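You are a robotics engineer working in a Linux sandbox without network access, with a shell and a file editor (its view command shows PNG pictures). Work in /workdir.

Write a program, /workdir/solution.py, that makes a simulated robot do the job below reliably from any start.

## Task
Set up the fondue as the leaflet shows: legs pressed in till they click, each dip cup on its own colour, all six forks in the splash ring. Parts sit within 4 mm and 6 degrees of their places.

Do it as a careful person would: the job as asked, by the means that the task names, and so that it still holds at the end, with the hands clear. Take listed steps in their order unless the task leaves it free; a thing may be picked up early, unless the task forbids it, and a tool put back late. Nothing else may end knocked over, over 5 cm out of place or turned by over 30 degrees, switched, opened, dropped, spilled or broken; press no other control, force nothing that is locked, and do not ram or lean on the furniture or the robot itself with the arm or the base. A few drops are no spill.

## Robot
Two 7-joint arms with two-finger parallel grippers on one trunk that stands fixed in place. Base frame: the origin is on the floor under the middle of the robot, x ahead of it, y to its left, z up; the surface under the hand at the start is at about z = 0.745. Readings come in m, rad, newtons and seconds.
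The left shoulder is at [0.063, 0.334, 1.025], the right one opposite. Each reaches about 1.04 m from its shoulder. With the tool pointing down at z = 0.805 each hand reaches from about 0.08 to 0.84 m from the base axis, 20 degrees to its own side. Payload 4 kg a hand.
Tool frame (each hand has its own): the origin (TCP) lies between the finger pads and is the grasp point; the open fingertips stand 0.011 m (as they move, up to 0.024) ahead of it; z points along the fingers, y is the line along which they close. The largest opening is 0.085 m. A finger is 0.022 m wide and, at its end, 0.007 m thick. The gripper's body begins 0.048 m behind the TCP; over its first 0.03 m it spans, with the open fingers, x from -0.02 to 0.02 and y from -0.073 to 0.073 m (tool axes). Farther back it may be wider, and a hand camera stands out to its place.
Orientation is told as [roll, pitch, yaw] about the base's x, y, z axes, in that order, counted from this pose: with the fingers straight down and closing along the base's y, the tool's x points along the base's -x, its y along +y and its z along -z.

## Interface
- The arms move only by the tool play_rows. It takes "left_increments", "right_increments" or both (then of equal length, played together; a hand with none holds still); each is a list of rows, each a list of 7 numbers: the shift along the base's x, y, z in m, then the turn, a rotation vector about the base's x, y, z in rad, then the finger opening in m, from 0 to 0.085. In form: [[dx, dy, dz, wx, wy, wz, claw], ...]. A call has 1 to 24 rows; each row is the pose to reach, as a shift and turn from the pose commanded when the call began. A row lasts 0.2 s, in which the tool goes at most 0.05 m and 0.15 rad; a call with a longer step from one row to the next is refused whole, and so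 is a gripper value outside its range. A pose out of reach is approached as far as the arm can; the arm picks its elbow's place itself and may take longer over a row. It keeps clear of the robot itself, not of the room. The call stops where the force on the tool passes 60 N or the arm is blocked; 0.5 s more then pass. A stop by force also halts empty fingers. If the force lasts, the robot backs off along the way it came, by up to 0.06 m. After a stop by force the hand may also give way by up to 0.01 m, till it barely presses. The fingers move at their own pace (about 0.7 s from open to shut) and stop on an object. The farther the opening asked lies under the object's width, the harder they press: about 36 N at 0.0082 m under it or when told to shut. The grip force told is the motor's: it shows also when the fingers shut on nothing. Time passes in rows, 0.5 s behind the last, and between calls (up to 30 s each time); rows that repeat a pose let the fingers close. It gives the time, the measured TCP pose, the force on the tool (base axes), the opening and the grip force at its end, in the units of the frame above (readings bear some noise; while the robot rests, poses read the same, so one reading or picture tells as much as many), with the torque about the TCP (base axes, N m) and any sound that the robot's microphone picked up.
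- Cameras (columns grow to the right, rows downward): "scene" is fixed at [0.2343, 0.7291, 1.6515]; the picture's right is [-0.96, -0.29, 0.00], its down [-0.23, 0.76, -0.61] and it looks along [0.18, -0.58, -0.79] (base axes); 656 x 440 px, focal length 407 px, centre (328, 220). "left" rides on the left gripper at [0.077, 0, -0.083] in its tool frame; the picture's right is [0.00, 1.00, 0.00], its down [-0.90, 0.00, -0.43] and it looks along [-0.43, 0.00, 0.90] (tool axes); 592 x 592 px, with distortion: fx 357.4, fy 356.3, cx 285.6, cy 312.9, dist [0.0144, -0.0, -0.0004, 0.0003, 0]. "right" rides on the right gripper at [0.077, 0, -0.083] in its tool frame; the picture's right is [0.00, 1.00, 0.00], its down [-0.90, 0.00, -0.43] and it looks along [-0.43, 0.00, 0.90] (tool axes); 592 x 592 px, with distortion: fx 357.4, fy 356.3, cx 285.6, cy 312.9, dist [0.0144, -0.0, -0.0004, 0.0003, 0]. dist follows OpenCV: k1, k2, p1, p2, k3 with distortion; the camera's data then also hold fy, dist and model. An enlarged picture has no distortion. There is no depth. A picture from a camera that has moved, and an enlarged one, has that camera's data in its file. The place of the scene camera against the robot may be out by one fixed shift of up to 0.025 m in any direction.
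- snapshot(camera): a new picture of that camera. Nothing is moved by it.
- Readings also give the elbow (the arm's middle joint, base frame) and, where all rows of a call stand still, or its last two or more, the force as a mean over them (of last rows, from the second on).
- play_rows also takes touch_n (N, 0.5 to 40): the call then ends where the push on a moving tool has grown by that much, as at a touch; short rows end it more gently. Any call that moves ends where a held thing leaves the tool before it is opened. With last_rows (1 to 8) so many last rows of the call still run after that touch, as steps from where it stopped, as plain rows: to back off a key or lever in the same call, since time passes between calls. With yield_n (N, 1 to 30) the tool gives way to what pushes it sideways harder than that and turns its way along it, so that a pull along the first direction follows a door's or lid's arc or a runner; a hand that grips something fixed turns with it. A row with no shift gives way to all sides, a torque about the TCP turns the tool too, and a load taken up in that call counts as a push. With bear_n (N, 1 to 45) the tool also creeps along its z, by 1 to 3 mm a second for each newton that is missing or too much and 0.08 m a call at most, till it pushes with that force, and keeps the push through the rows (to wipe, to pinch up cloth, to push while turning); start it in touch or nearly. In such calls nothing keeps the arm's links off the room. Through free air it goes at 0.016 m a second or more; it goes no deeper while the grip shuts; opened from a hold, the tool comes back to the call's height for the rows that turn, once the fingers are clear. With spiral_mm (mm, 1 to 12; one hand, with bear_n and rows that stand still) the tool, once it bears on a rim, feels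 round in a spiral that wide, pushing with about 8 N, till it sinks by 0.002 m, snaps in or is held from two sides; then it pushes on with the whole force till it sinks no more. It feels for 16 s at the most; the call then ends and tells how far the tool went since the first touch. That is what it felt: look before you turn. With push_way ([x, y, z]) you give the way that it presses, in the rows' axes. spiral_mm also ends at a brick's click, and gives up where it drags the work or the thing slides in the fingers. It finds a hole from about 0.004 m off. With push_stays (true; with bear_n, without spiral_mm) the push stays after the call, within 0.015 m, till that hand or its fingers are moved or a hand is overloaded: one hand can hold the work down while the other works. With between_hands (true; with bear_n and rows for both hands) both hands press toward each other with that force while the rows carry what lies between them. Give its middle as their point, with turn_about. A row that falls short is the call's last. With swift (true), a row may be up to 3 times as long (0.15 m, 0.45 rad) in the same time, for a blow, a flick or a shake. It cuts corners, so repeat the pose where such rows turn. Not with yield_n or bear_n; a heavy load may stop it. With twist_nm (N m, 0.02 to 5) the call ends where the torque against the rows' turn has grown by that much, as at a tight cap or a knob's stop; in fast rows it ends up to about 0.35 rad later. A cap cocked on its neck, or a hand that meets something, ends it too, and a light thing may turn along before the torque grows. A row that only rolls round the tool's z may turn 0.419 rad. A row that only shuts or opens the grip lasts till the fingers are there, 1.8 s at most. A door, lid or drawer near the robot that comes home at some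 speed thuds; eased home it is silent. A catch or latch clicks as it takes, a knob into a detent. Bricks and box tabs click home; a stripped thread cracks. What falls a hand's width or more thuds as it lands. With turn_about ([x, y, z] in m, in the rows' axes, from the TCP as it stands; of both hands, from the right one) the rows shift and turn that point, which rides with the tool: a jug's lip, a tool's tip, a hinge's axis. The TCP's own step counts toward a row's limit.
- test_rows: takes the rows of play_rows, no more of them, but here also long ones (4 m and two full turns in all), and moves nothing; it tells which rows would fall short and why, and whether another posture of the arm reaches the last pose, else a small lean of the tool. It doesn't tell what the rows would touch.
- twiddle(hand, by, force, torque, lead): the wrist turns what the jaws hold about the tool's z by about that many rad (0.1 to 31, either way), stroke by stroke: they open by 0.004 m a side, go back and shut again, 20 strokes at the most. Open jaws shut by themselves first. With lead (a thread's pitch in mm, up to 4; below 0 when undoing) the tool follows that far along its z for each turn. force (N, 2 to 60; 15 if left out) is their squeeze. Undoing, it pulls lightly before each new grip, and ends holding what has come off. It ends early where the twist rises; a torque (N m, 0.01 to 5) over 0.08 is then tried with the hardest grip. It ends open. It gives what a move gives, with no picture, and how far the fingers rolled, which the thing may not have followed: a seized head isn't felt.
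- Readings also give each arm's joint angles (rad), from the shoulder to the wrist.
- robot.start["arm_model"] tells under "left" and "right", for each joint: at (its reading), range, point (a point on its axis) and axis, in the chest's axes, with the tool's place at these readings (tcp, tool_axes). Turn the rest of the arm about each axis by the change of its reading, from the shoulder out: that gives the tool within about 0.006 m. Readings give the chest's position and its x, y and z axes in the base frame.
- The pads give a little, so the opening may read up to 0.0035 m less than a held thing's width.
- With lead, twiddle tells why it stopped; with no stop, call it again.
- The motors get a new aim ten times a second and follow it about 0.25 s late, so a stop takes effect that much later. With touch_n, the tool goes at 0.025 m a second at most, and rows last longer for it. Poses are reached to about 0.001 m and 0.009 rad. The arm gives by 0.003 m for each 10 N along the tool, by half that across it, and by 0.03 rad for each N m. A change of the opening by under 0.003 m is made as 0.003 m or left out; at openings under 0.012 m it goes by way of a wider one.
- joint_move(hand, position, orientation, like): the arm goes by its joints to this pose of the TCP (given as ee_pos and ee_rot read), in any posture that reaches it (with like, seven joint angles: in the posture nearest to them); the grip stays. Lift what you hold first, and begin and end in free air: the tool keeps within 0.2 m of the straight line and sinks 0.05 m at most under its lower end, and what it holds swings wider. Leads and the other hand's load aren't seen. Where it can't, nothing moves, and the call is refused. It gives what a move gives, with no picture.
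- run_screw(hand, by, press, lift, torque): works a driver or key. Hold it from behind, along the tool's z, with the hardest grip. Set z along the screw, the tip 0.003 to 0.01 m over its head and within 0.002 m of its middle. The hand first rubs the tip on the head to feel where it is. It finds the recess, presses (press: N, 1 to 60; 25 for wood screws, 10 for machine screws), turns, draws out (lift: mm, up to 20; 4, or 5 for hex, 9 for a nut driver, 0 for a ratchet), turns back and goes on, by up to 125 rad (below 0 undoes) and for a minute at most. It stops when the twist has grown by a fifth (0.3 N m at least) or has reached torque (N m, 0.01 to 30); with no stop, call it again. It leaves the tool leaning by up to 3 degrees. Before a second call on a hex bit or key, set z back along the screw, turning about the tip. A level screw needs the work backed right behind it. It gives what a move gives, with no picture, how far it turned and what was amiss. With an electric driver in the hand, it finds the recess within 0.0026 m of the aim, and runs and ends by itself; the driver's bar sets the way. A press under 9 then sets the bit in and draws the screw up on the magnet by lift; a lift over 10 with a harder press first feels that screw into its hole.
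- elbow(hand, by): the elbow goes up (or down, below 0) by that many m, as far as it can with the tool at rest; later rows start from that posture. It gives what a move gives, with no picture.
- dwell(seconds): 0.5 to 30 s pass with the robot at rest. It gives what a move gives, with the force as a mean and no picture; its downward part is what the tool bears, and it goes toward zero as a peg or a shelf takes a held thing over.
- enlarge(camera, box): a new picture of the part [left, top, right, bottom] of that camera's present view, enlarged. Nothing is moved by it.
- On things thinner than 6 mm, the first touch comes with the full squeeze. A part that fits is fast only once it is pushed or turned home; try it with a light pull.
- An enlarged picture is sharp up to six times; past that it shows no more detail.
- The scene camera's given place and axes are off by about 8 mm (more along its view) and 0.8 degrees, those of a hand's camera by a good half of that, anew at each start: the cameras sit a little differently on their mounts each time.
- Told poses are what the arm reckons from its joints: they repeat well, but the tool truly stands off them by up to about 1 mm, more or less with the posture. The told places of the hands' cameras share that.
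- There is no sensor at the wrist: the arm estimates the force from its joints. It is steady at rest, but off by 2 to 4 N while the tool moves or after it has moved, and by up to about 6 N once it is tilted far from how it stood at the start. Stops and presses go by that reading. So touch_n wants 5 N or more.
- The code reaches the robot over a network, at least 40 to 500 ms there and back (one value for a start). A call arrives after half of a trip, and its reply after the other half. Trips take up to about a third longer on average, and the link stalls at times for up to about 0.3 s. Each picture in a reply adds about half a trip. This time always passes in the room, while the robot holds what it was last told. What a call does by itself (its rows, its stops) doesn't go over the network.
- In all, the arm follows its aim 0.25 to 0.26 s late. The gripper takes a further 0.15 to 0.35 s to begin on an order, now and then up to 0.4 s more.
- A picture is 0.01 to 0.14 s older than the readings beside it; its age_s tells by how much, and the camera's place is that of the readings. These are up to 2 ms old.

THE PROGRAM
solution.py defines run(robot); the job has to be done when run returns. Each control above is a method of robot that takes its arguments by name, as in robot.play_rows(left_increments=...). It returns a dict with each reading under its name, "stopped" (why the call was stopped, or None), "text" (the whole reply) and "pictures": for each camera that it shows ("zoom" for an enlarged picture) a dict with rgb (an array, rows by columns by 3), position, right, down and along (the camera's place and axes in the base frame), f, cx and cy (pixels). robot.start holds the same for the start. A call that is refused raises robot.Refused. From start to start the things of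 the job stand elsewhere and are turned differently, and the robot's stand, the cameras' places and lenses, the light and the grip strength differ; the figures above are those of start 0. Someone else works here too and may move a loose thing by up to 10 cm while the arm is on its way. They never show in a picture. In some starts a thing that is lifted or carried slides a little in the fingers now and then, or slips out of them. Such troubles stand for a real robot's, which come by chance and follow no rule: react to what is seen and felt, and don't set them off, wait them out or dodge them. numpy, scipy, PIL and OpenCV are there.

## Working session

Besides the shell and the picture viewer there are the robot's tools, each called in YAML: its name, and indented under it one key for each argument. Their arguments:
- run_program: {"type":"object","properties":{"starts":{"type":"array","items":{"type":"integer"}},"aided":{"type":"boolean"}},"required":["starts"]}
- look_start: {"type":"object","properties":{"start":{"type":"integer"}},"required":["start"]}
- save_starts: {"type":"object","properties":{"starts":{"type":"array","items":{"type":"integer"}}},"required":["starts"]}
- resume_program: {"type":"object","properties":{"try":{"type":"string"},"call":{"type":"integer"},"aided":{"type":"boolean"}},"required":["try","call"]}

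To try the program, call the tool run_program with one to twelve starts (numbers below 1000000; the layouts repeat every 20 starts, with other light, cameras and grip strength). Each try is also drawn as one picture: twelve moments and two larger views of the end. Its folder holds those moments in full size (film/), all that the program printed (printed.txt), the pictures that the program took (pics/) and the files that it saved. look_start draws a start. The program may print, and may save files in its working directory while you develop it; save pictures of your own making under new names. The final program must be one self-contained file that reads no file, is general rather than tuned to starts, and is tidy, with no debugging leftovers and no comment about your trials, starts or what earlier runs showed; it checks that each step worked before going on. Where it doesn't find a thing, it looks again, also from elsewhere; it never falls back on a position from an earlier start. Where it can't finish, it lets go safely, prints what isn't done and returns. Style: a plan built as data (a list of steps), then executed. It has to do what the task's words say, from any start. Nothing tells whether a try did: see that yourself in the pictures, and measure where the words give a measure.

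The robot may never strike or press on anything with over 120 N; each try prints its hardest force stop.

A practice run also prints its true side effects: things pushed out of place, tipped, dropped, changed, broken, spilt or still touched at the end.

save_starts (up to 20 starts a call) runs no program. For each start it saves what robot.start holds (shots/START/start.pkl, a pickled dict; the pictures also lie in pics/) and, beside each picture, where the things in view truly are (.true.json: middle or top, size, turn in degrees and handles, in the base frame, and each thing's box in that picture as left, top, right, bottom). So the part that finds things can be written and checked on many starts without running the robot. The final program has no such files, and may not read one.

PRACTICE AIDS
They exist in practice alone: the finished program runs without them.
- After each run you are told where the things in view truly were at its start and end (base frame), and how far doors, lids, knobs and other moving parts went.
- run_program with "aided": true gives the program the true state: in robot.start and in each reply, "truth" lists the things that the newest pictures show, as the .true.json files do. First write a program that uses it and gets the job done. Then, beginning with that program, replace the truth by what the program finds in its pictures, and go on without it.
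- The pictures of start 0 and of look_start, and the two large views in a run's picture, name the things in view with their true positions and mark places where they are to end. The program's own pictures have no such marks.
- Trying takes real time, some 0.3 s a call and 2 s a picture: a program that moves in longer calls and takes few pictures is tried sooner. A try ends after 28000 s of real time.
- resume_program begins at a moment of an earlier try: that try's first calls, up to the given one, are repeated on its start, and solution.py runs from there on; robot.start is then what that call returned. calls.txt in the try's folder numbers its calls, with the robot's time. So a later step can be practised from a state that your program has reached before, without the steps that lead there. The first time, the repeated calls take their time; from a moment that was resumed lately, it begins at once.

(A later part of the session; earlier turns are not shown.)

View /tmp/sc0.png

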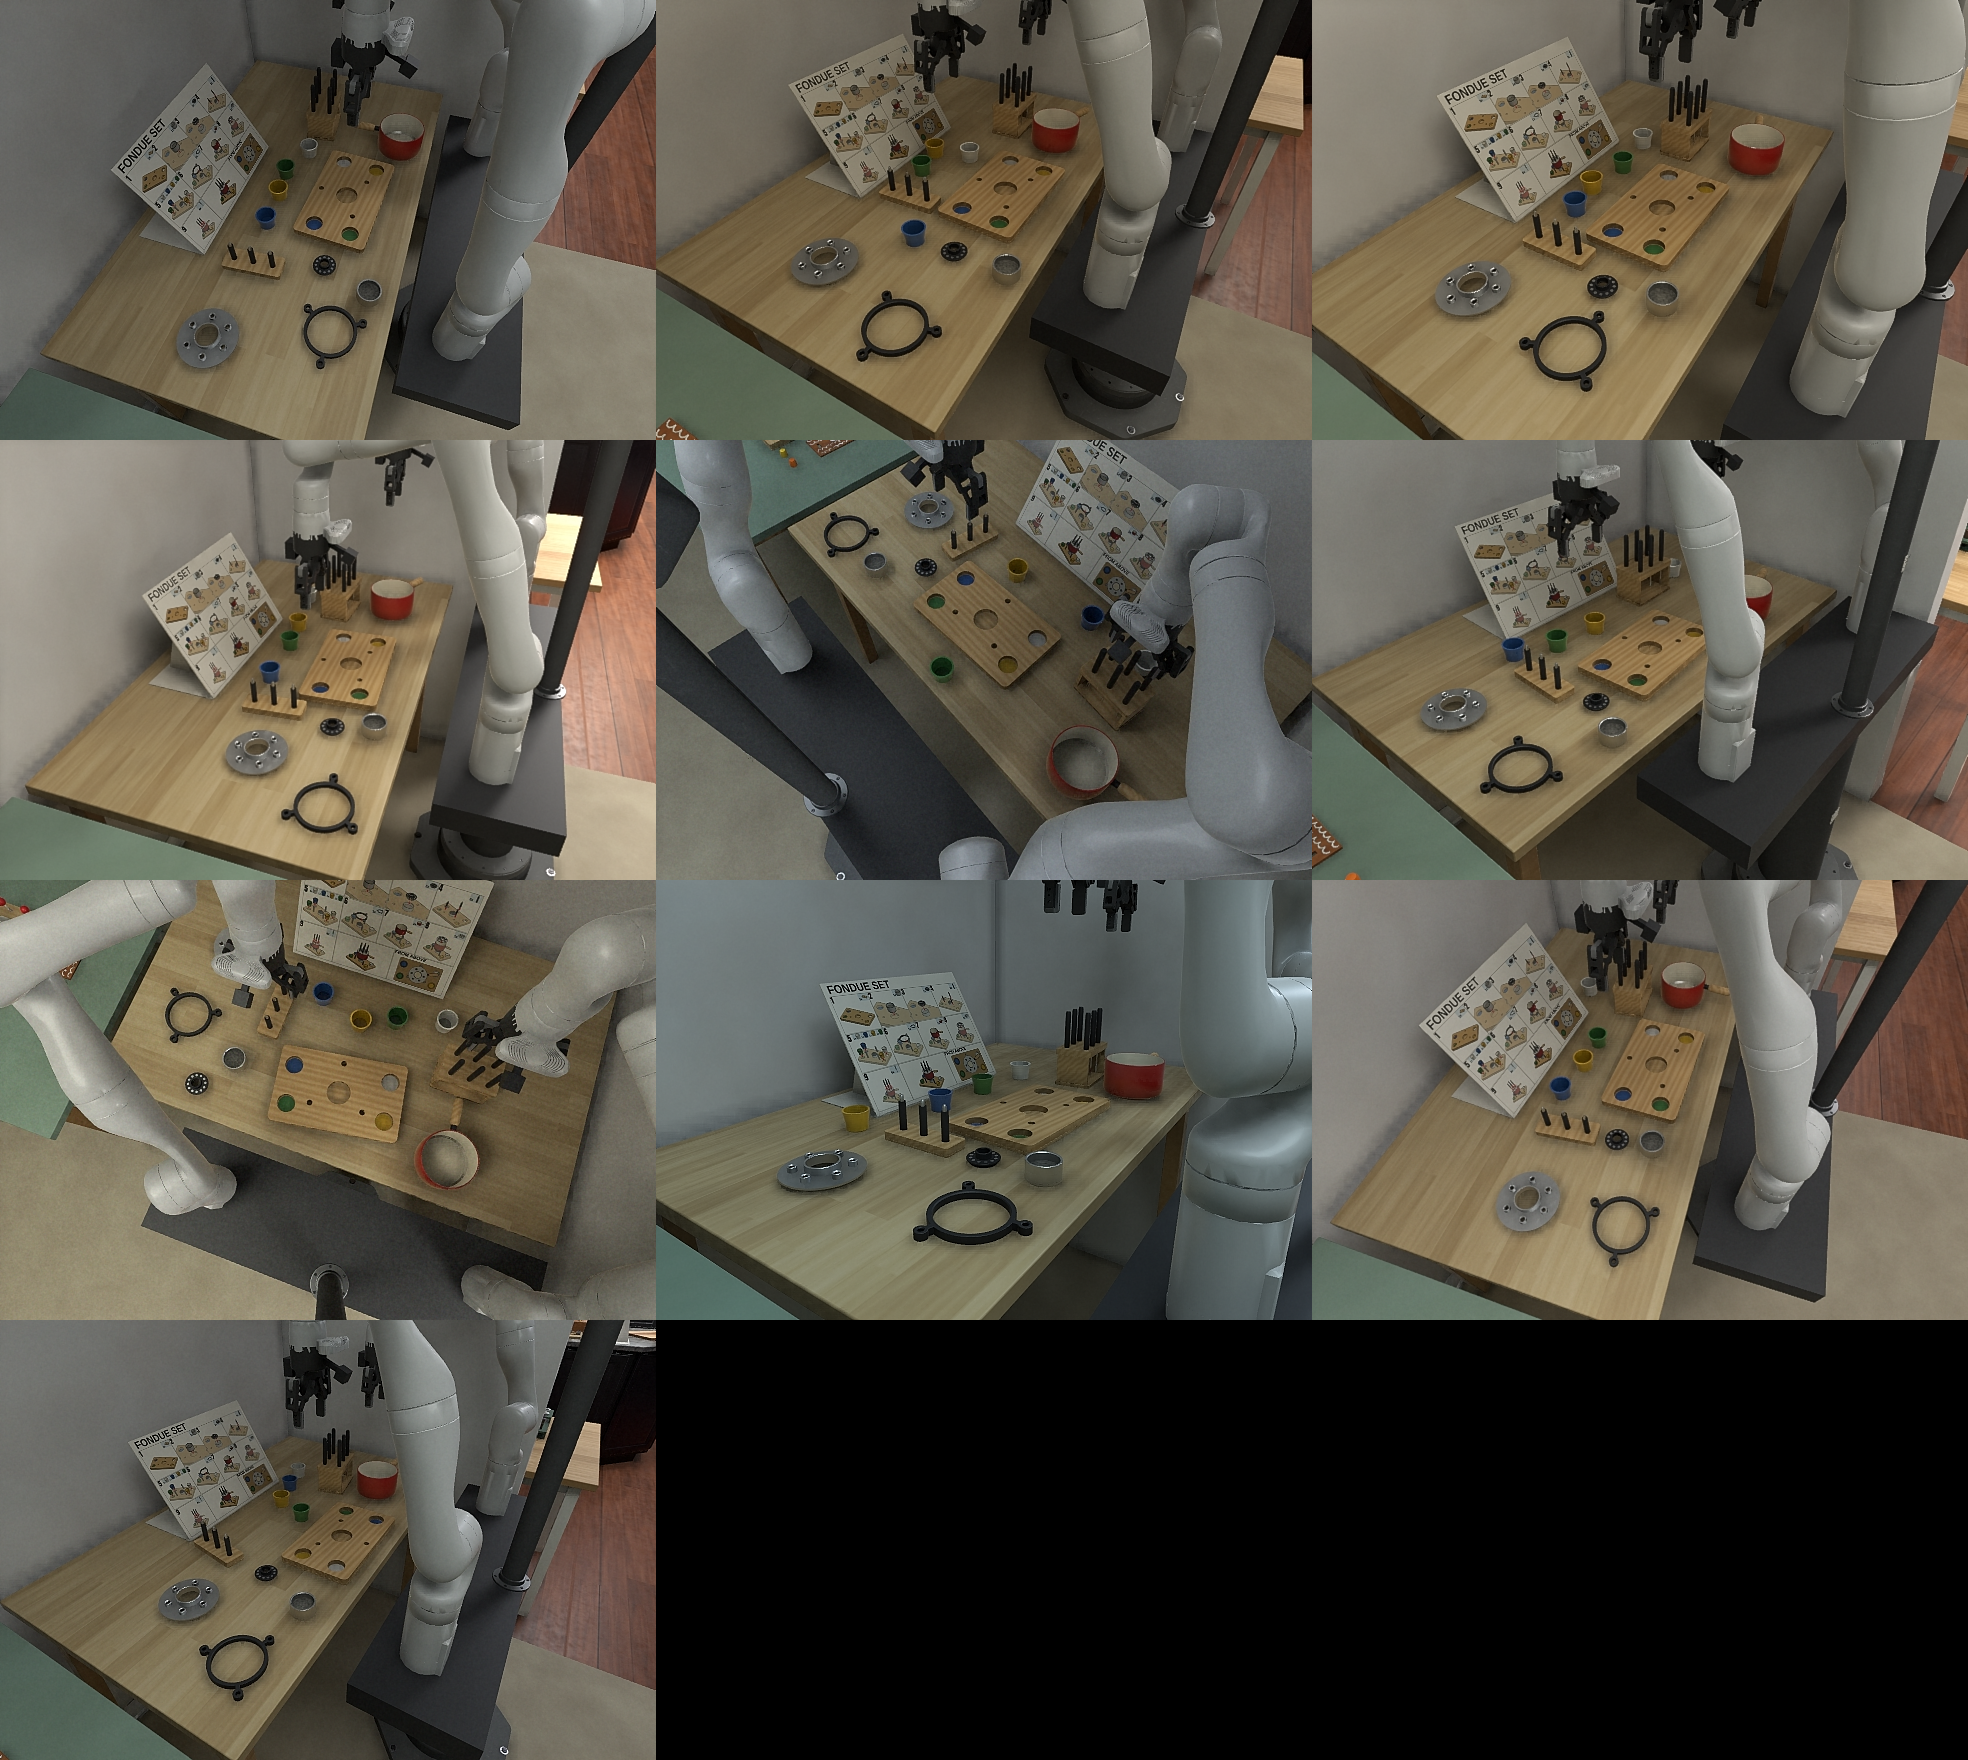

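View /tmp/sc1.png

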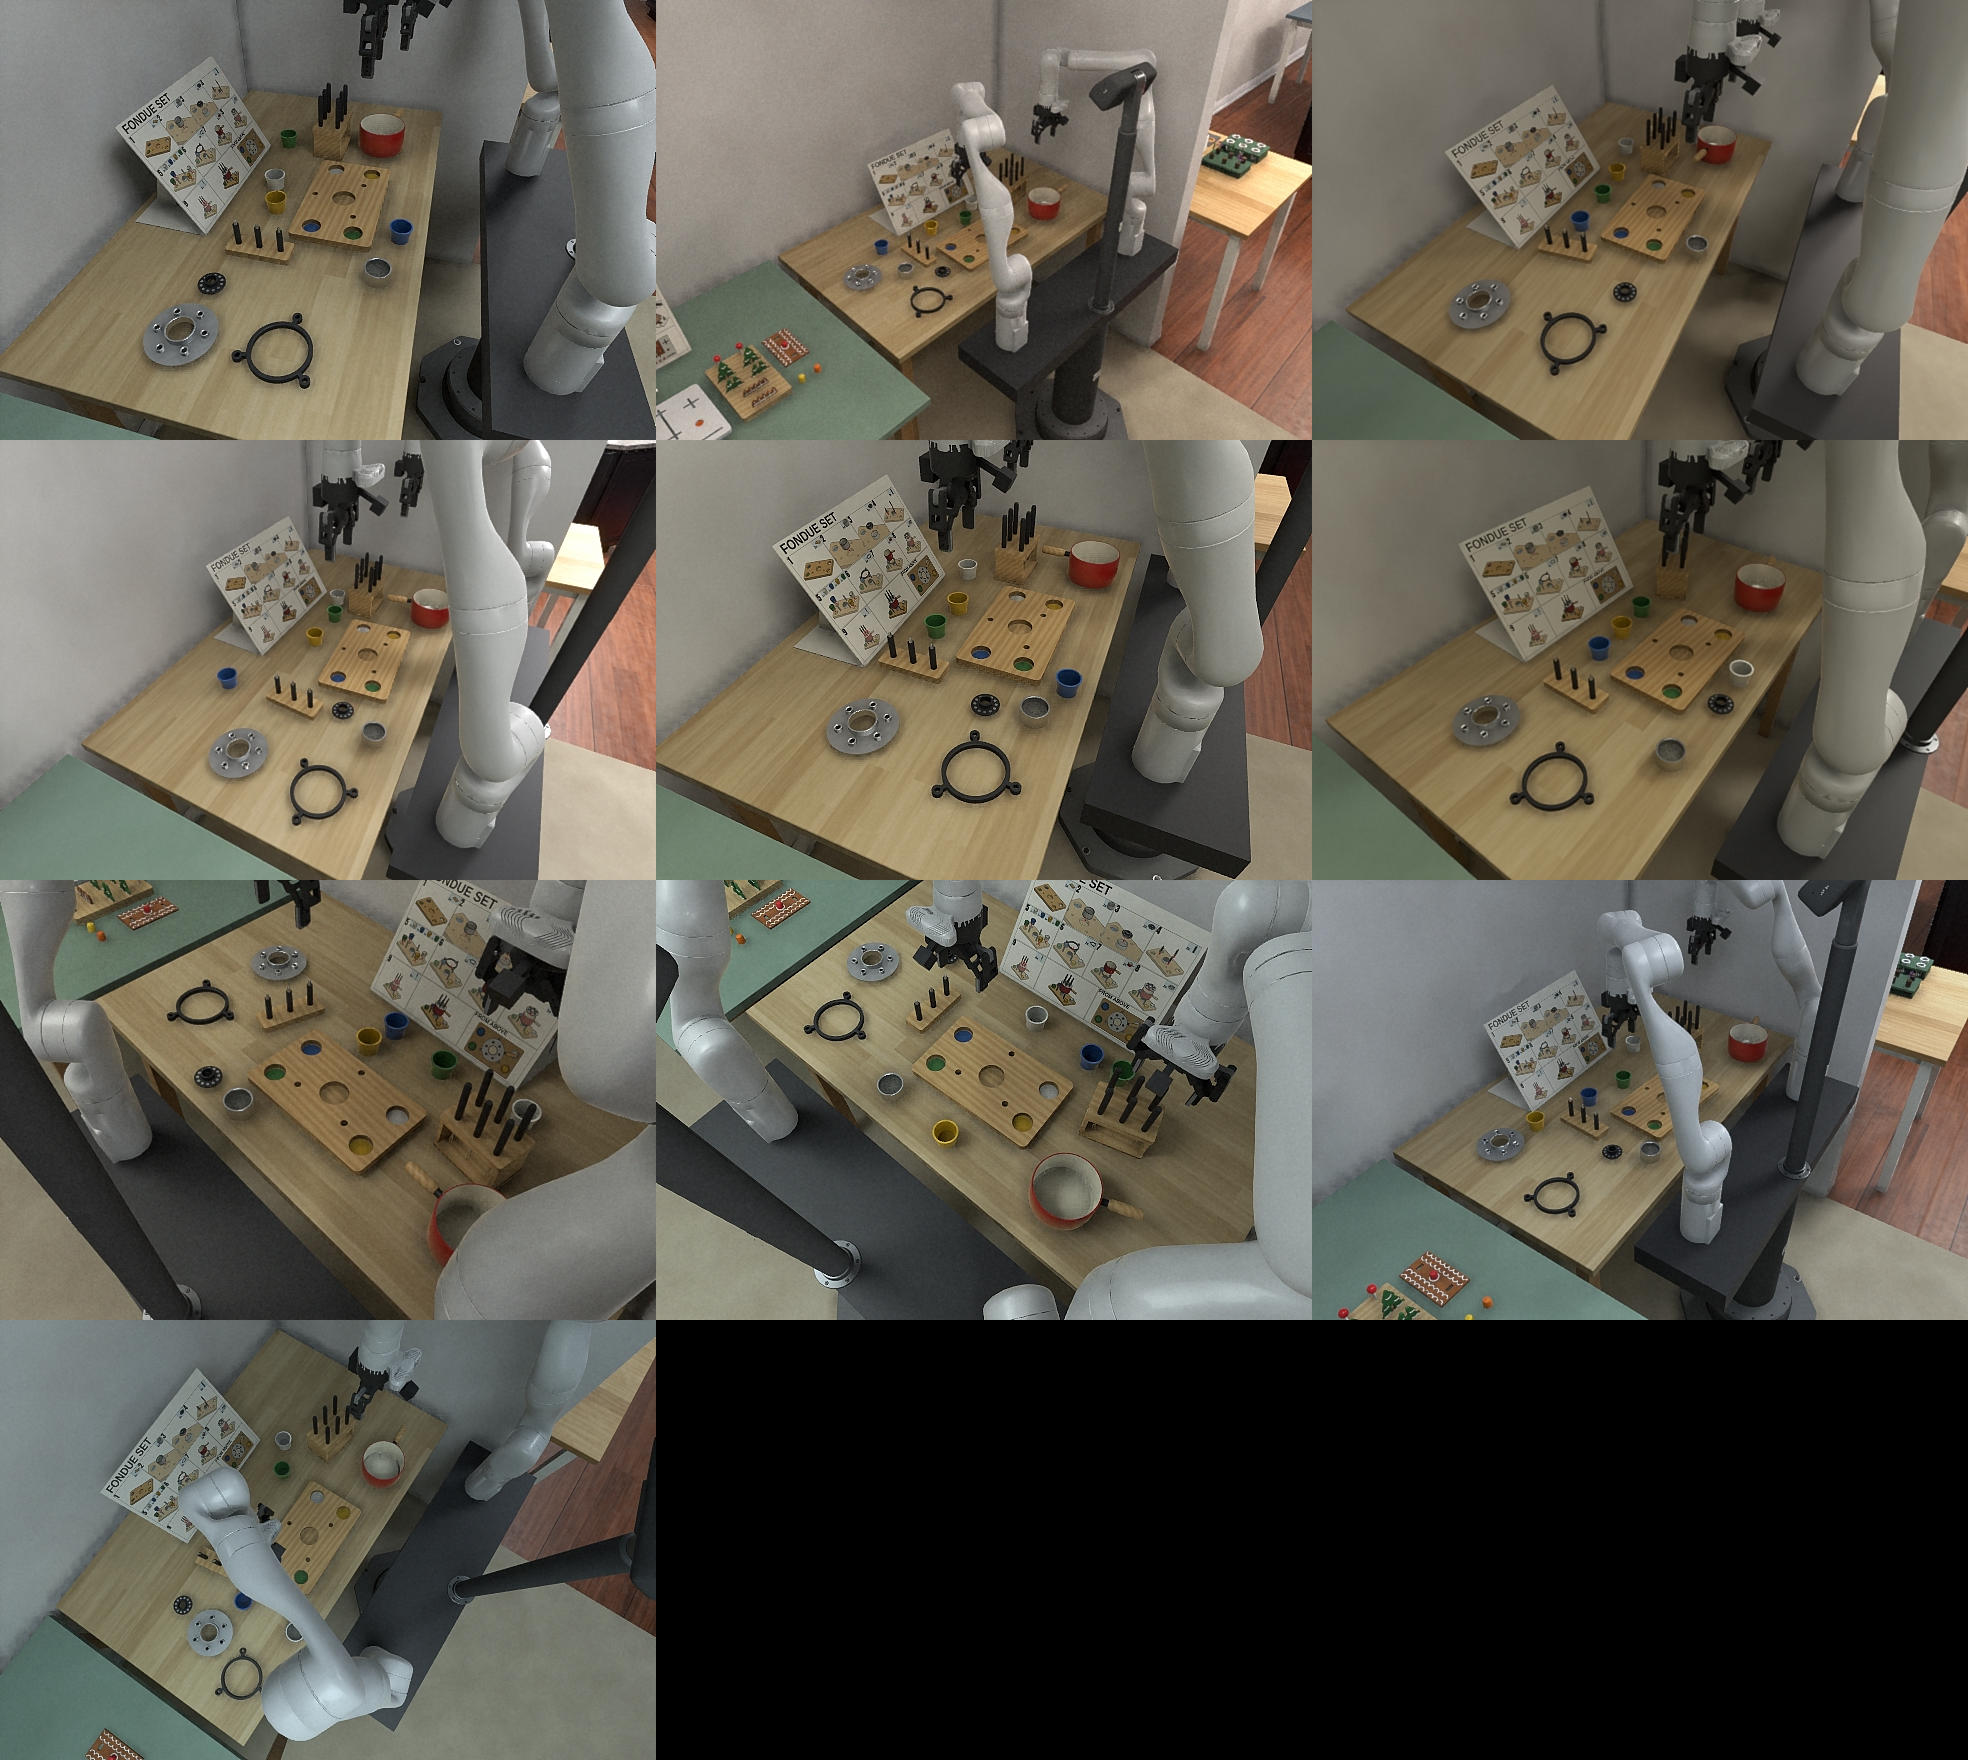

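```bash
cd /workdir; cat > /tmp/tab.py <<'E'
import json,pickle,collections
T=collections.defaultdict(list)
for i in range(20):
    seen={}
    for c in ['scene','left','right']:
        for t in json.load(open(f'shots/{i}/pics/000_{c}.true.json'))['things']:
            seen[(t['name'],tuple(t['centre']))]=t
    for (n,c),t in seen.items(): T[n].append((i,c,t['yaw'],t['size'],t['foot_top_z'],{k:v for k,v in t.items() if k not in('name','centre','yaw','size','foot_top_z','box','tilt')}))
for n,l in T.items():
    print(n)
    if n=='fondue fork':
        for i in range(20):
            f=[e for e in l if e[0]==i]
            print('  ',i,len(f),[round(sum(e[1][k] for e in f)/len(f),3) for k in range(3)],f[0][2])
    elif 'dip' in n: print('  ',' '.join(f'{e[0]}:({e[1][0]:.2f},{e[1][1]:.2f})' for e in l))
    else:
        for e in l: print('  ',e[0],e[1],e[2],e[3] if e[0]<2 else '',e[5] or '')
for i in range(20):
    d=pickle.load(open(f'shots/{i}/start.pkl','rb'))
    print(i,d['left_ee_pos'],d['right_ee_pos'],d['pictures']['left']['f'],d['pictures']['right']['f'],d['pictures']['left']['rgb'].shape,d['pictures']['left'].get('dist'),d['chest position'])
E
python3 /tmp/tab.py
```

```text
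fondue board
   0 (0.397, 0.009, 0.755) -93.0 [0.32, 0.196, 0.021] 
   1 (0.378, 0.148, 0.755) -92.0 [0.32, 0.196, 0.021] 
   2 (0.481, 0.089, 0.755) -90.0  
   3 (0.444, 0.078, 0.755) -87.0  
   4 (0.459, 0.1, 0.755) -86.0  
   5 (0.397, 0.142, 0.755) -85.0  
   6 (0.371, 0.133, 0.755) -81.0  
   7 (0.482, -0.059, 0.755) -94.0  
   8 (0.375, 0.015, 0.755) -91.0  
   9 (0.385, 0.073, 0.755) 90.0  
   10 (0.518, -0.027, 0.755) -90.0  
   11 (0.47, 0.036, 0.755) -91.0  
   12 (0.559, 0.06, 0.755) -90.0  
   13 (0.407, -0.055, 0.755) -85.0  
   14 (0.41, 0.08, 0.755) -90.0  
   15 (0.46, 0.08, 0.755) -90.0  
   16 (0.41, 0.13, 0.755) -90.0  
   17 (0.441, 0.035, 0.755) -88.0  
   18 (0.388, -0.041, 0.755) -95.0  
   19 (0.432, 0.118, 0.755) -90.0  
burner cup
   0 (0.266, 0.283, 0.762) -99.0 [0.058, 0.058, 0.034] 
   1 (0.25, 0.394, 0.762) -174.0 [0.058, 0.058, 0.034] 
   2 (0.349, 0.319, 0.762) 26.0  
   3 (0.323, 0.3, 0.762) -92.0  
   4 (0.354, 0.406, 0.762) 37.0  
   5 (0.262, 0.421, 0.762) -7.0  
   6 (0.362, 0.406, 0.762) 89.0  
   7 (0.34, 0.162, 0.762) 24.0  
   8 (0.315, 0.254, 0.762) 42.0  
   9 (0.333, 0.352, 0.762) -39.0  
   10 (0.393, 0.2, 0.762) -18.0  
   11 (0.538, 0.363, 0.762) 12.0  
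   12 (0.405, 0.135, 0.762) 91.0  
   13 (0.288, 0.213, 0.762) -112.0  
   14 (0.297, 0.322, 0.762) -61.0  
   15 (0.324, 0.345, 0.762) -158.0  
   16 (0.257, 0.238, 0.762) -76.0  
   17 (0.275, 0.187, 0.762) -5.0  
   18 (0.296, 0.188, 0.762) 126.0  
   19 (0.303, 0.383, 0.762) 82.0  
flame regulator
   0 (0.391, 0.237, 0.756) 18.0 [0.058, 0.057, 0.021] 
   1 (0.376, 0.392, 0.756) -8.0 [0.058, 0.057, 0.021] 
   2 (0.462, 0.344, 0.756) -93.0  
   3 (0.418, 0.319, 0.756) -163.0  
   4 (0.451, 0.325, 0.756) -122.0  
   5 (0.363, 0.364, 0.756) -22.0  
   6 (0.273, 0.475, 0.756) 54.0  
   7 (0.451, 0.165, 0.756) -106.0  
   8 (0.4, 0.26, 0.756) -90.0  
   9 (0.481, 0.294, 0.756) -101.0  
   10 (0.722, 0.308, 0.756) -175.0  
   11 (0.449, 0.265, 0.756) -95.0  
   12 (0.508, 0.343, 0.756) 167.0  
   13 (0.389, 0.167, 0.756) 102.0  
   14 (0.395, 0.333, 0.756) -102.0  
   15 (0.309, 0.163, 0.756) -97.0  
   16 (0.259, 0.345, 0.756) 81.0  
   17 (0.658, 0.365, 0.756) 161.0  
   18 (0.393, 0.237, 0.756) -139.0  
   19 (0.637, 0.508, 0.756) 83.0  
pot ring
   0 (0.327, 0.408, 0.751) 1.0 [0.15, 0.146, 0.012] 
   1 (0.355, 0.604, 0.751) 110.0 [0.15, 0.146, 0.012] 
   2 (0.43, 0.468, 0.751) 177.0  
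   3 (0.362, 0.532, 0.751) -176.0  
   4 (0.362, 0.566, 0.751) -5.0  
   5 (0.346, 0.591, 0.751) -127.0  
   6 (0.424, 0.572, 0.751) 84.0  
   7 (0.369, 0.329, 0.751) -21.0  
   8 (0.335, 0.446, 0.751) -112.0  
   9 (0.383, 0.534, 0.751) -79.0  
   10 (0.53, 0.408, 0.751) 173.0  
   11 (0.39, 0.397, 0.751) -96.0  
   12 (0.557, 0.516, 0.751) 13.0  
   13 (0.334, 0.388, 0.751) 112.0  
   14 (0.34, 0.481, 0.751) 85.0  
   15 (0.459, 0.509, 0.751) 95.0  
   16 (0.366, 0.537, 0.751) 78.0  
   17 (0.331, 0.414, 0.751) -177.0  
   18 (0.406, 0.454, 0.751) 71.0  
   19 (0.35, 0.58, 0.751) 94.0  
fondue pot
   0 (0.339, -0.243, 0.787) 1.0 [0.214, 0.134, 0.085] 
   1 (0.354, -0.185, 0.787) -108.0 [0.214, 0.134, 0.085] 
   2 (0.397, -0.257, 0.787) -72.0  
   3 (0.394, -0.297, 0.787) -117.0  
   4 (0.378, -0.335, 0.787) -78.0  
   5 (0.339, -0.213, 0.787) -78.0  
   6 (0.339, -0.153, 0.787) 5.0  
   7 (0.371, -0.379, 0.787) -92.0  
   8 (0.342, -0.295, 0.787) 174.0  
   9 (0.416, -0.276, 0.787) -96.0  
   10 (0.461, -0.358, 0.787) -105.0  
   11 (0.432, -0.319, 0.787) -90.0  
   12 (0.52, -0.284, 0.787) 80.0  
   13 (0.332, -0.335, 0.787) 8.0  
   14 (0.346, -0.235, 0.787) -1.0  
   15 (0.419, -0.293, 0.787) -81.0  
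   16 (0.36, -0.199, 0.787) 85.0  
   17 (0.333, -0.286, 0.787) -70.0  
   18 (0.309, -0.464, 0.787) -76.0  
   19 (0.363, -0.238, 0.787) -87.0  
splash ring
   0 (0.581, 0.489, 0.756) 43.0 [0.136, 0.134, 0.023] 
   1 (0.597, 0.547, 0.756) -2.0 [0.136, 0.134, 0.023] 
   2 (0.665, 0.473, 0.756) 21.0  
   3 (0.549, 0.448, 0.756) 0.0  
   4 (0.58, 0.478, 0.756) 49.0  
   5 (0.574, 0.578, 0.756) 107.0  
   6 (0.661, 0.522, 0.756) -134.0  
   7 (0.637, 0.342, 0.756) -71.0  
   8 (0.532, 0.461, 0.756) -76.0  
   9 (0.58, 0.456, 0.756) -62.0  
   10 (0.721, 0.433, 0.756) 7.0  
   11 (0.632, 0.484, 0.756) -177.0  
   12 (0.793, 0.526, 0.756) 146.0  
   13 (0.555, 0.388, 0.756) 145.0  
   14 (0.59, 0.471, 0.756) -141.0  
   15 (0.687, 0.486, 0.756) -105.0  
   16 (0.606, 0.532, 0.756) -72.0  
   17 (0.514, 0.5, 0.756) 76.0  
   18 (0.677, 0.391, 0.756) -94.0  
   19 (0.518, 0.528, 0.756) 178.0  
fondue fork
   0 6 [0.553, -0.276, 0.842] -83.0
   1 6 [0.518, -0.19, 0.842] -88.0
   2 6 [0.578, -0.209, 0.842] -88.0
   3 6 [0.566, -0.23, 0.842] -93.0
   4 6 [0.541, -0.227, 0.842] -93.0
   5 6 [0.61, -0.087, 0.842] -89.0
   6 6 [0.515, -0.145, 0.842] -90.0
   7 6 [0.524, -0.385, 0.842] -85.0
   8 6 [0.521, -0.238, 0.842] -87.0
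   9 6 [0.567, -0.222, 0.842] -79.0
   10 6 [0.615, -0.295, 0.842] -90.0
   11 6 [0.608, -0.275, 0.842] -79.0
   12 6 [0.665, -0.195, 0.842] -90.0
   13 6 [0.517, -0.325, 0.842] -90.0
   14 6 [0.515, -0.195, 0.842] -90.0
   15 6 [0.646, -0.183, 0.842] -65.0
   16 6 [0.505, -0.146, 0.842] -97.0
   17 6 [0.519, -0.248, 0.842] -74.0
   18 6 [0.484, -0.298, 0.842] -94.0
   19 6 [0.555, -0.198, 0.842] -99.0
green dip cup
   0:(0.59,-0.03) 1:(0.62,0.17) 2:(0.66,-0.02) 3:(0.64,0.03) 4:(0.29,0.06) 5:(0.58,0.27) 6:(0.60,0.06) 7:(0.67,-0.15) 8:(0.56,-0.03) 9:(0.55,0.03) 10:(0.75,-0.27) 11:(0.61,-0.01) 12:(0.74,0.06) 13:(0.58,-0.20) 14:(0.59,0.16) 15:(0.64,-0.01) 16:(0.62,0.03) 17:(0.63,-0.18) 18:(0.55,-0.04) 19:(0.63,-0.01)
yellow dip cup
   0:(0.58,0.05) 1:(0.64,0.07) 2:(0.67,0.10) 3:(0.65,-0.08) 4:(0.61,0.16) 5:(0.57,0.15) 6:(0.57,0.14) 7:(0.74,0.18) 8:(0.56,0.06) 9:(0.65,-0.01) 10:(0.68,0.04) 11:(0.66,0.13) 12:(0.76,-0.06) 13:(0.59,-0.06) 14:(0.58,0.05) 15:(0.63,0.09) 16:(0.56,0.18) 17:(0.27,0.01) 18:(0.65,0.27) 19:(0.63,0.19)
blue dip cup
   0:(0.58,0.15) 1:(0.47,0.40) 2:(0.65,0.18) 3:(0.63,0.18) 4:(0.65,-0.06) 5:(0.63,0.36) 6:(0.60,0.26) 7:(0.68,-0.00) 8:(0.58,0.17) 9:(0.69,-0.11) 10:(0.36,0.07) 11:(0.70,0.34) 12:(0.73,0.20) 13:(0.72,0.21) 14:(0.26,0.23) 15:(0.63,0.19) 16:(0.64,0.17) 17:(0.62,-0.11) 18:(0.59,0.09) 19:(0.48,0.39)
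white dip cup
   0:(0.56,-0.14) 1:(0.54,0.05) 2:(0.68,-0.15) 3:(0.69,-0.26) 4:(0.66,-0.23) 5:(0.62,-0.23) 6:(0.64,-0.06) 7:(0.66,-0.31) 8:(0.67,-0.24) 9:(0.72,-0.21) 10:(0.71,-0.06) 11:(0.67,-0.10) 12:(0.80,-0.21) 13:(0.62,-0.30) 14:(0.63,-0.11) 15:(0.31,0.07) 16:(0.63,-0.16) 17:(0.63,0.06) 18:(0.64,-0.23) 19:(0.68,-0.10)
0 [0.3634, 0.099, 1.1411] [0.4717, -0.2704, 1.0592] 357.4 357.4 (592, 592, 3) [ 0.0144 -0.     -0.0004  0.0003  0.    ] [0.0002, -0.0001, 1.0247]
1 [0.4924, 0.2306, 1.0523] [0.443, -0.123, 1.0534] 357.4 357.4 (592, 592, 3) [ 0.0144 -0.     -0.0004  0.0003  0.    ] [0.0002, -0.0, 1.0248]
2 [0.416, 0.1961, 1.1365] [0.4374, -0.1422, 1.1042] 357.4 357.4 (592, 592, 3) [ 0.0144 -0.     -0.0004  0.0003  0.    ] [0.0001, 0.0, 1.0247]
3 [0.4874, 0.2394, 1.0432] [0.4137, -0.2006, 1.1318] 357.4 357.4 (592, 592, 3) [ 0.0144 -0.     -0.0004  0.0003  0.    ] [0.0001, -0.0001, 1.0248]
4 [0.4307, 0.1607, 1.1185] [0.4838, -0.2472, 1.0441] 357.4 357.4 (592, 592, 3) [ 0.0144 -0.     -0.0004  0.0003  0.    ] [0.0, 0.0001, 1.0246]
5 [0.4554, 0.2967, 1.0687] [0.4466, -0.1107, 1.0581] 357.4 357.4 (592, 592, 3) [ 0.0144 -0.     -0.0004  0.0003  0.    ] [0.0002, -0.0, 1.0247]
6 [0.4503, 0.3053, 1.0712] [0.4459, -0.1131, 1.1213] 357.4 357.4 (592, 592, 3) [ 0.0144 -0.     -0.0004  0.0003  0.    ] [-0.0, 0.0, 1.025]
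7 [0.3713, 0.0589, 1.1449] [0.4443, -0.3656, 1.1217] 357.4 357.4 (592, 592, 3) [ 0.0144 -0.     -0.0004  0.0003  0.    ] [0.0, 0.0001, 1.0249]
8 [0.4497, 0.0953, 1.0988] [0.4168, -0.1942, 1.0817] 357.4 357.4 (592, 592, 3) [ 0.0144 -0.     -0.0004  0.0003  0.    ] [0.0, -0.0, 1.0248]
9 [0.4411, 0.131, 1.1061] [0.4212, -0.1843, 1.0694] 357.4 357.4 (592, 592, 3) [ 0.0144 -0.     -0.0004  0.0003  0.    ] [0.0001, 0.0, 1.0249]
10 [0.4573, 0.0452, 1.145] [0.4308, -0.3319, 1.0682] 357.4 357.4 (592, 592, 3) [ 0.0144 -0.     -0.0004  0.0003  0.    ] [0.0, -0.0003, 1.0249]
11 [0.4405, 0.1314, 1.0912] [0.4572, -0.2936, 1.0802] 357.4 357.4 (592, 592, 3) [ 0.0144 -0.     -0.0004  0.0003  0.    ] [-0.0001, 0.0001, 1.0249]
12 [0.4183, 0.1907, 1.1444] [0.471, -0.2713, 1.072] 357.4 357.4 (592, 592, 3) [ 0.0144 -0.     -0.0004  0.0003  0.    ] [-0.0, -0.0001, 1.0247]
13 [0.4555, 0.0629, 1.1398] [0.4169, -0.3491, 1.1014] 357.4 357.4 (592, 592, 3) [ 0.0144 -0.     -0.0004  0.0003  0.    ] [-0.0001, -0.0001, 1.0247]
14 [0.4773, 0.2593, 1.0714] [0.5166, -0.167, 1.0425] 357.4 357.4 (592, 592, 3) [ 0.0144 -0.     -0.0004  0.0003  0.    ] [0.0002, -0.0001, 1.0249]
15 [0.4323, 0.1562, 1.1068] [0.4335, -0.1534, 1.1083] 357.4 357.4 (592, 592, 3) [ 0.0144 -0.     -0.0004  0.0003  0.    ] [-0.0002, -0.0, 1.0248]
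16 [0.3952, 0.2353, 1.1284] [0.4279, -0.1678, 1.1444] 357.4 357.4 (592, 592, 3) [ 0.0144 -0.     -0.0004  0.0003  0.    ] [-0.0, -0.0001, 1.0248]
17 [0.4452, 0.1147, 1.0364] [0.4634, -0.2832, 1.0641] 357.4 357.4 (592, 592, 3) [ 0.0144 -0.     -0.0004  0.0003  0.    ] [-0.0, 0.0002, 1.025]
18 [0.4483, 0.1016, 1.0487] [0.5054, -0.4348, 1.0521] 357.4 357.4 (592, 592, 3) [ 0.0144 -0.     -0.0004  0.0003  0.    ] [-0.0, 0.0001, 1.0249]
19 [0.4871, 0.2408, 1.0399] [0.4298, -0.1618, 1.1342] 357.4 357.4 (592, 592, 3) [ 0.0144 -0.     -0.0004  0.0003  0.    ] [-0.0001, 0.0, 1.0248]
```

```bash
mkdir -p /workdir/dev; cd /workdir; cat > dev/mot0.py <<'E'
import numpy as np, pickle, time
from scipy.spatial.transform import Rotation as Rot
R0=np.diag([-1.,1.,-1.])
def rmat(rpy): return Rot.from_euler('xyz',rpy).as_matrix()@R0
class Bot:
    def __init__(s,robot):
        s.r=robot; s.last=robot.start
        s.cmd={h:[np.array(s.last[h+'_ee_pos'],float),rmat(s.last[h+'_ee_rot']),min(0.085,s.last[h+'_gripper_width'])] for h in('left','right')}
        s.n=0
    def go(s,h,p=None,R=None,g=None,v=0.045,w=0.14,hold=0,**kw):
        p0,Ra,g0=s.cmd[h]
        p=p0 if p is None else np.array(p,float); R=Ra if R is None else R; g=g0 if g is None else g
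        rv=Rot.from_matrix(R@Ra.T).as_rotvec(); d=p-p0
        n=int(max(1,np.ceil(np.linalg.norm(d)/v),np.ceil(np.linalg.norm(rv)/w)))
        k=0
        while k<n:
            m=min(n-k,24-hold)
            rows=[[*(d*(i+1)/n),*(rv*(i+1)/n),g] for i in range(m)]
            k+=m
            if k==n: rows+=[rows[-1]]*hold
            s.last=s.r.play_rows(**{h+'_increments':[[float(x) for x in r] for r in rows]},**kw)
            if s.last['stopped']:
                print('STOP',s.last['stopped'])
                s.cmd[h]=[np.array(s.last[h+'_ee_pos']),rmat(s.last[h+'_ee_rot']),g]
                return s.last
        s.cmd[h]=[p,R,g]
        return s.last
    def save(s,name,pic):
        pickle.dump(pic,open(name+'.pkl','wb'))
E
cat dev/mot0.py > solution.py; cat >> solution.py <<'E'
def run(robot):
    b=Bot(robot)
    r=b.go('left',[0.50,0.02,1.05],rmat([0,-0.55,0]))
    print(r.keys(), r['text'], r['pictures'].keys())
    t=time.time()
    r=robot.snapshot(camera='left'); print(r.keys(), r['text'],r['pictures'].keys(),time.time()-t)
    for box in ([100,100,500,500],[100,100,300,300],[300,100,500,300],[100,300,300,500],[300,300,500,500]):
        r=robot.enlarge(camera='left',box=box)
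        print(r['text'],{k:(v if k!='rgb' else v.shape) for k,v in r['pictures']['zoom'].items()})
E
```

```text
(no output)
```

run_program:
  starts: [0]
  aided: true

```text
start 0: the program ran to its end; ended at 2 s after 7 calls; force stops 0; side effects: none; picture: runs/002_start0/film.png
truly, at the start (base frame, m): fondue board middle [0.397, 0.009, 0.755], turned -93.0 degrees; burner cup middle [0.266, 0.283, 0.762], turned -99.0 degrees; flame regulator middle [0.391, 0.237, 0.756], turned 18.0 degrees; pot ring middle [0.327, 0.408, 0.751], turned 1.0 degrees; fondue pot middle [0.339, -0.243, 0.787], turned 1.0 degrees; splash ring middle [0.581, 0.489, 0.756], turned 43.0 degrees; fondue fork middle [0.523, -0.234, 0.842], turned -83.0 degrees; fondue fork middle [0.528, -0.278, 0.842], turned -83.0 degrees; fondue fork middle [0.533, -0.323, 0.842], turned -83.0 degrees; fondue fork middle [0.573, -0.228, 0.842], turned -83.0 degrees; fondue fork middle [0.578, -0.273, 0.842], turned -83.0 degrees; fondue fork middle [0.583, -0.317, 0.842], turned -83.0 degrees; green dip cup middle [0.594, -0.032, 0.765], turned -90.0 degrees; yellow dip cup middle [0.583, 0.052, 0.765], turned -106.0 degrees; blue dip cup middle [0.579, 0.154, 0.765], turned -67.0 degrees; white dip cup middle [0.557, -0.135, 0.765], turned 106.0 degrees
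truly, at the end (base frame, m): fondue board middle [0.397, 0.009, 0.755], turned -93.0 degrees; burner cup middle [0.266, 0.283, 0.762], turned -99.0 degrees; flame regulator middle [0.391, 0.237, 0.756], turned 18.0 degrees; pot ring middle [0.327, 0.408, 0.751], turned 1.0 degrees; fondue pot middle [0.339, -0.243, 0.787], turned 1.0 degrees; splash ring middle [0.581, 0.489, 0.756], turned 43.0 degrees; fondue fork middle [0.523, -0.234, 0.842], turned -83.0 degrees; fondue fork middle [0.528, -0.278, 0.842], turned -83.0 degrees; fondue fork middle [0.533, -0.323, 0.842], turned -83.0 degrees; fondue fork middle [0.573, -0.228, 0.842], turned -83.0 degrees; fondue fork middle [0.578, -0.273, 0.842], turned -83.0 degrees; fondue fork middle [0.583, -0.317, 0.842], turned -83.0 degrees; green dip cup middle [0.594, -0.032, 0.765], turned -90.0 degrees; yellow dip cup middle [0.583, 0.052, 0.765], turned -106.0 degrees; blue dip cup middle [0.579, 0.154, 0.765], turned -67.0 degrees; white dip cup middle [0.557, -0.135, 0.765], turned 106.0 degrees
w a turn about the tool's z of", 'chest position', 'chest axes', 'truth', 'pictures']) time: 1.6
left_ee_pos: [0.5001, 0.0194, 1.0497]
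left_ee_rot: [0.003, -0.545, -0.004]
left_contact_force: [-2.0, -0.5, -1.2]
left_ft_torque: [0.0, -0.26, -0.06]
left_gripper_width: 0.0851
left_finger_force: 0.0
left_joint angles: [0.845, 0.3, 0.014, 1.634, 0.511, 0.89, 2.049]
left_elbow: [0.147, 0.24, 1.4269]
right_ee_pos: [0.4717, -0.2704, 1.0592]
right_ee_rot: [0.002, -0.002, 0.0]
right_contact_force: [0.2, 0.1, 0.2]
right_ft_torque: [0.09, -0.02, 0.07]
right_gripper_width: 0.0851
right_finger_force: 0.0
right_joint angles: [-0.588, 0.466, -1.131, 1.491, 0.422, 1.449, 2.59]
right_elbow: [0.2079, -0.44, 1.4029]
left joints allow a turn about the tool's z of: [1.047, -6.283]
chest position: [0.0002, -0.0002, 1.0247]
chest axes: [[1.0, 0.0, 0.0], [0.0, 1.0, 0.0001], [0.0, -0.0001, 1.0]] dict_keys([])
dict_keys(['stopped', 'text', 'taken', 'truth', 'pictures']) taken dict_keys(['left']) 0.8829014301300049
1.48 times; it has an f, cx and cy of its own {'position': array([0.392 , 0.0183, 1.0797]), 'right': array([0.0033, 1.    , 0.0017]), 'down': array([ 0.5473, -0.0033,  0.837 ]), 'along': array([ 0.837 , -0.0018, -0.5473]), 'f': 529.8, 'cx': 274.9, 'cy': 314.6, 'age_s': 0.048, 'rgb': (592, 592, 3)}
2.97 times; it has an f, cx and cy of its own {'position': array([0.3918, 0.0183, 1.0795]), 'right': array([0.0034, 1.    , 0.0013]), 'down': array([ 0.5472, -0.003 ,  0.8369]), 'along': array([ 0.8369, -0.002 , -0.5472]), 'f': 1060.7, 'cx': 549.0, 'cy': 630.1, 'age_s': 0.022, 'rgb': (592, 592, 3)}
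2.97 times; it has an f, cx and cy of its own {'position': array([0.3918, 0.0184, 1.0795]), 'right': array([0.0034, 1.    , 0.0012]), 'down': array([ 0.547 , -0.0029,  0.8371]), 'along': array([ 0.8371, -0.0021, -0.547 ]), 'f': 1060.3, 'cx': -41.5, 'cy': 629.9, 'age_s': 0.032, 'rgb': (592, 592, 3)}
2.96 times; it has an f, cx and cy of its own {'position': array([0.3918, 0.0184, 1.0795]), 'right': array([0.0033, 1.    , 0.0011]), 'down': array([ 0.547 , -0.0028,  0.8371]), 'along': array([ 0.8371, -0.0021, -0.547 ]), 'f': 1058.0, 'cx': 548.3, 'cy': 38.3, 'age_s': 0.029, 'rgb': (592, 592, 3)}
2.96 times; it has an f, cx and cy of its own {'position': array([0.3918, 0.0185, 1.0795]), 'right': array([0.0033, 1.    , 0.001 ]), 'down': array([ 0.547 , -0.0027,  0.8371]), 'along': array([ 0.8371, -0.0021, -0.547 ]), 'f': 1058.0, 'cx': -40.8, 'cy': 38.3, 'age_s': 0.026, 'rgb': (592, 592, 3)}
```

```bash
cd /workdir; ls runs runs/002_start0 runs/002_start0/pics; cat runs/002_start0/calls.txt; head -c 1200 runs/002_start0/printed.txt
```

```text
runs:
002_start0

runs/002_start0:
calls.txt
film
film.png
pics
printed.txt
solution.py

runs/002_start0/pics:
000_left.json
000_left.png
000_right.json
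000_right.png
000_scene.json
000_scene.png
002_left.json
002_left.png
003_zoom.json
003_zoom.png
004_zoom.json
004_zoom.png
005_zoom.json
005_zoom.png
006_zoom.json
006_zoom.png
007_zoom.json
007_zoom.png
1 1.6 s play_rows
2 1.7 s snapshot
3 1.8 s enlarge
4 1.9 s enlarge
5 2.0 s enlarge
6 2.2 s enlarge
7 2.3 s enlarge
dict_keys(['stopped', 'text', 'time', 'left_ee_pos', 'left_ee_rot', 'left_contact_force', 'left_ft_torque', 'left_gripper_width', 'left_finger_force', 'left_joint angles', 'left_elbow', 'right_ee_pos', 'right_ee_rot', 'right_contact_force', 'right_ft_torque', 'right_gripper_width', 'right_finger_force', 'right_joint angles', 'right_elbow', "left joints allow a turn about the tool's z of", 'chest position', 'chest axes', 'truth', 'pictures']) time: 1.6
left_ee_pos: [0.5001, 0.0194, 1.0497]
left_ee_rot: [0.003, -0.545, -0.004]
left_contact_force: [-2.0, -0.5, -1.2]
left_ft_torque: [0.0, -0.26, -0.06]
left_gripper_width: 0.0851
left_finger_force: 0.0
left_joint angles: [0.845, 0.3, 0.014, 1.634, 0.511, 0.89, 2.049]
left_elbow: [0.147, 0.24, 1.4269]
right_ee_pos: [0.4717, -0.2704, 1.0592]
right_ee_rot: [0.002, -0.002, 0.0]
right_contact_force: [0.2, 0.1, 0.2]
right_ft_torque: [0.09, -0.02, 0.07]
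right_gripper_width: 0.0851
right_finger_force: 0.0
right_joint angles: [-0.588, 0.466, -1.131, 1.491, 0.422, 1.449, 2.59]
right_elbow: [0.2079, -0.44, 1.4029]
left joints allow a turn about the tool's z of: [1.047, -6.283]
chest position: [0.0002, -0.0002, 1.0247]
chest axes: [[1.0, 0.0, 0.0],
```

```bash
cd /workdir; python3 -c "
from PIL import Image
p='runs/002_start0/pics/'
W=Image.new('RGB',(1184,1184))
for k,n in enumerate(['004','005','006','007']):
    W.paste(Image.open(p+n+'_zoom.png'),((k%2)*592,(k//2)*592))
W.rotate(180).save('/tmp/a.png')
Image.open(p+'002_left.png').rotate(180).save('/tmp/b.png')"
```

```text
(no output)
```

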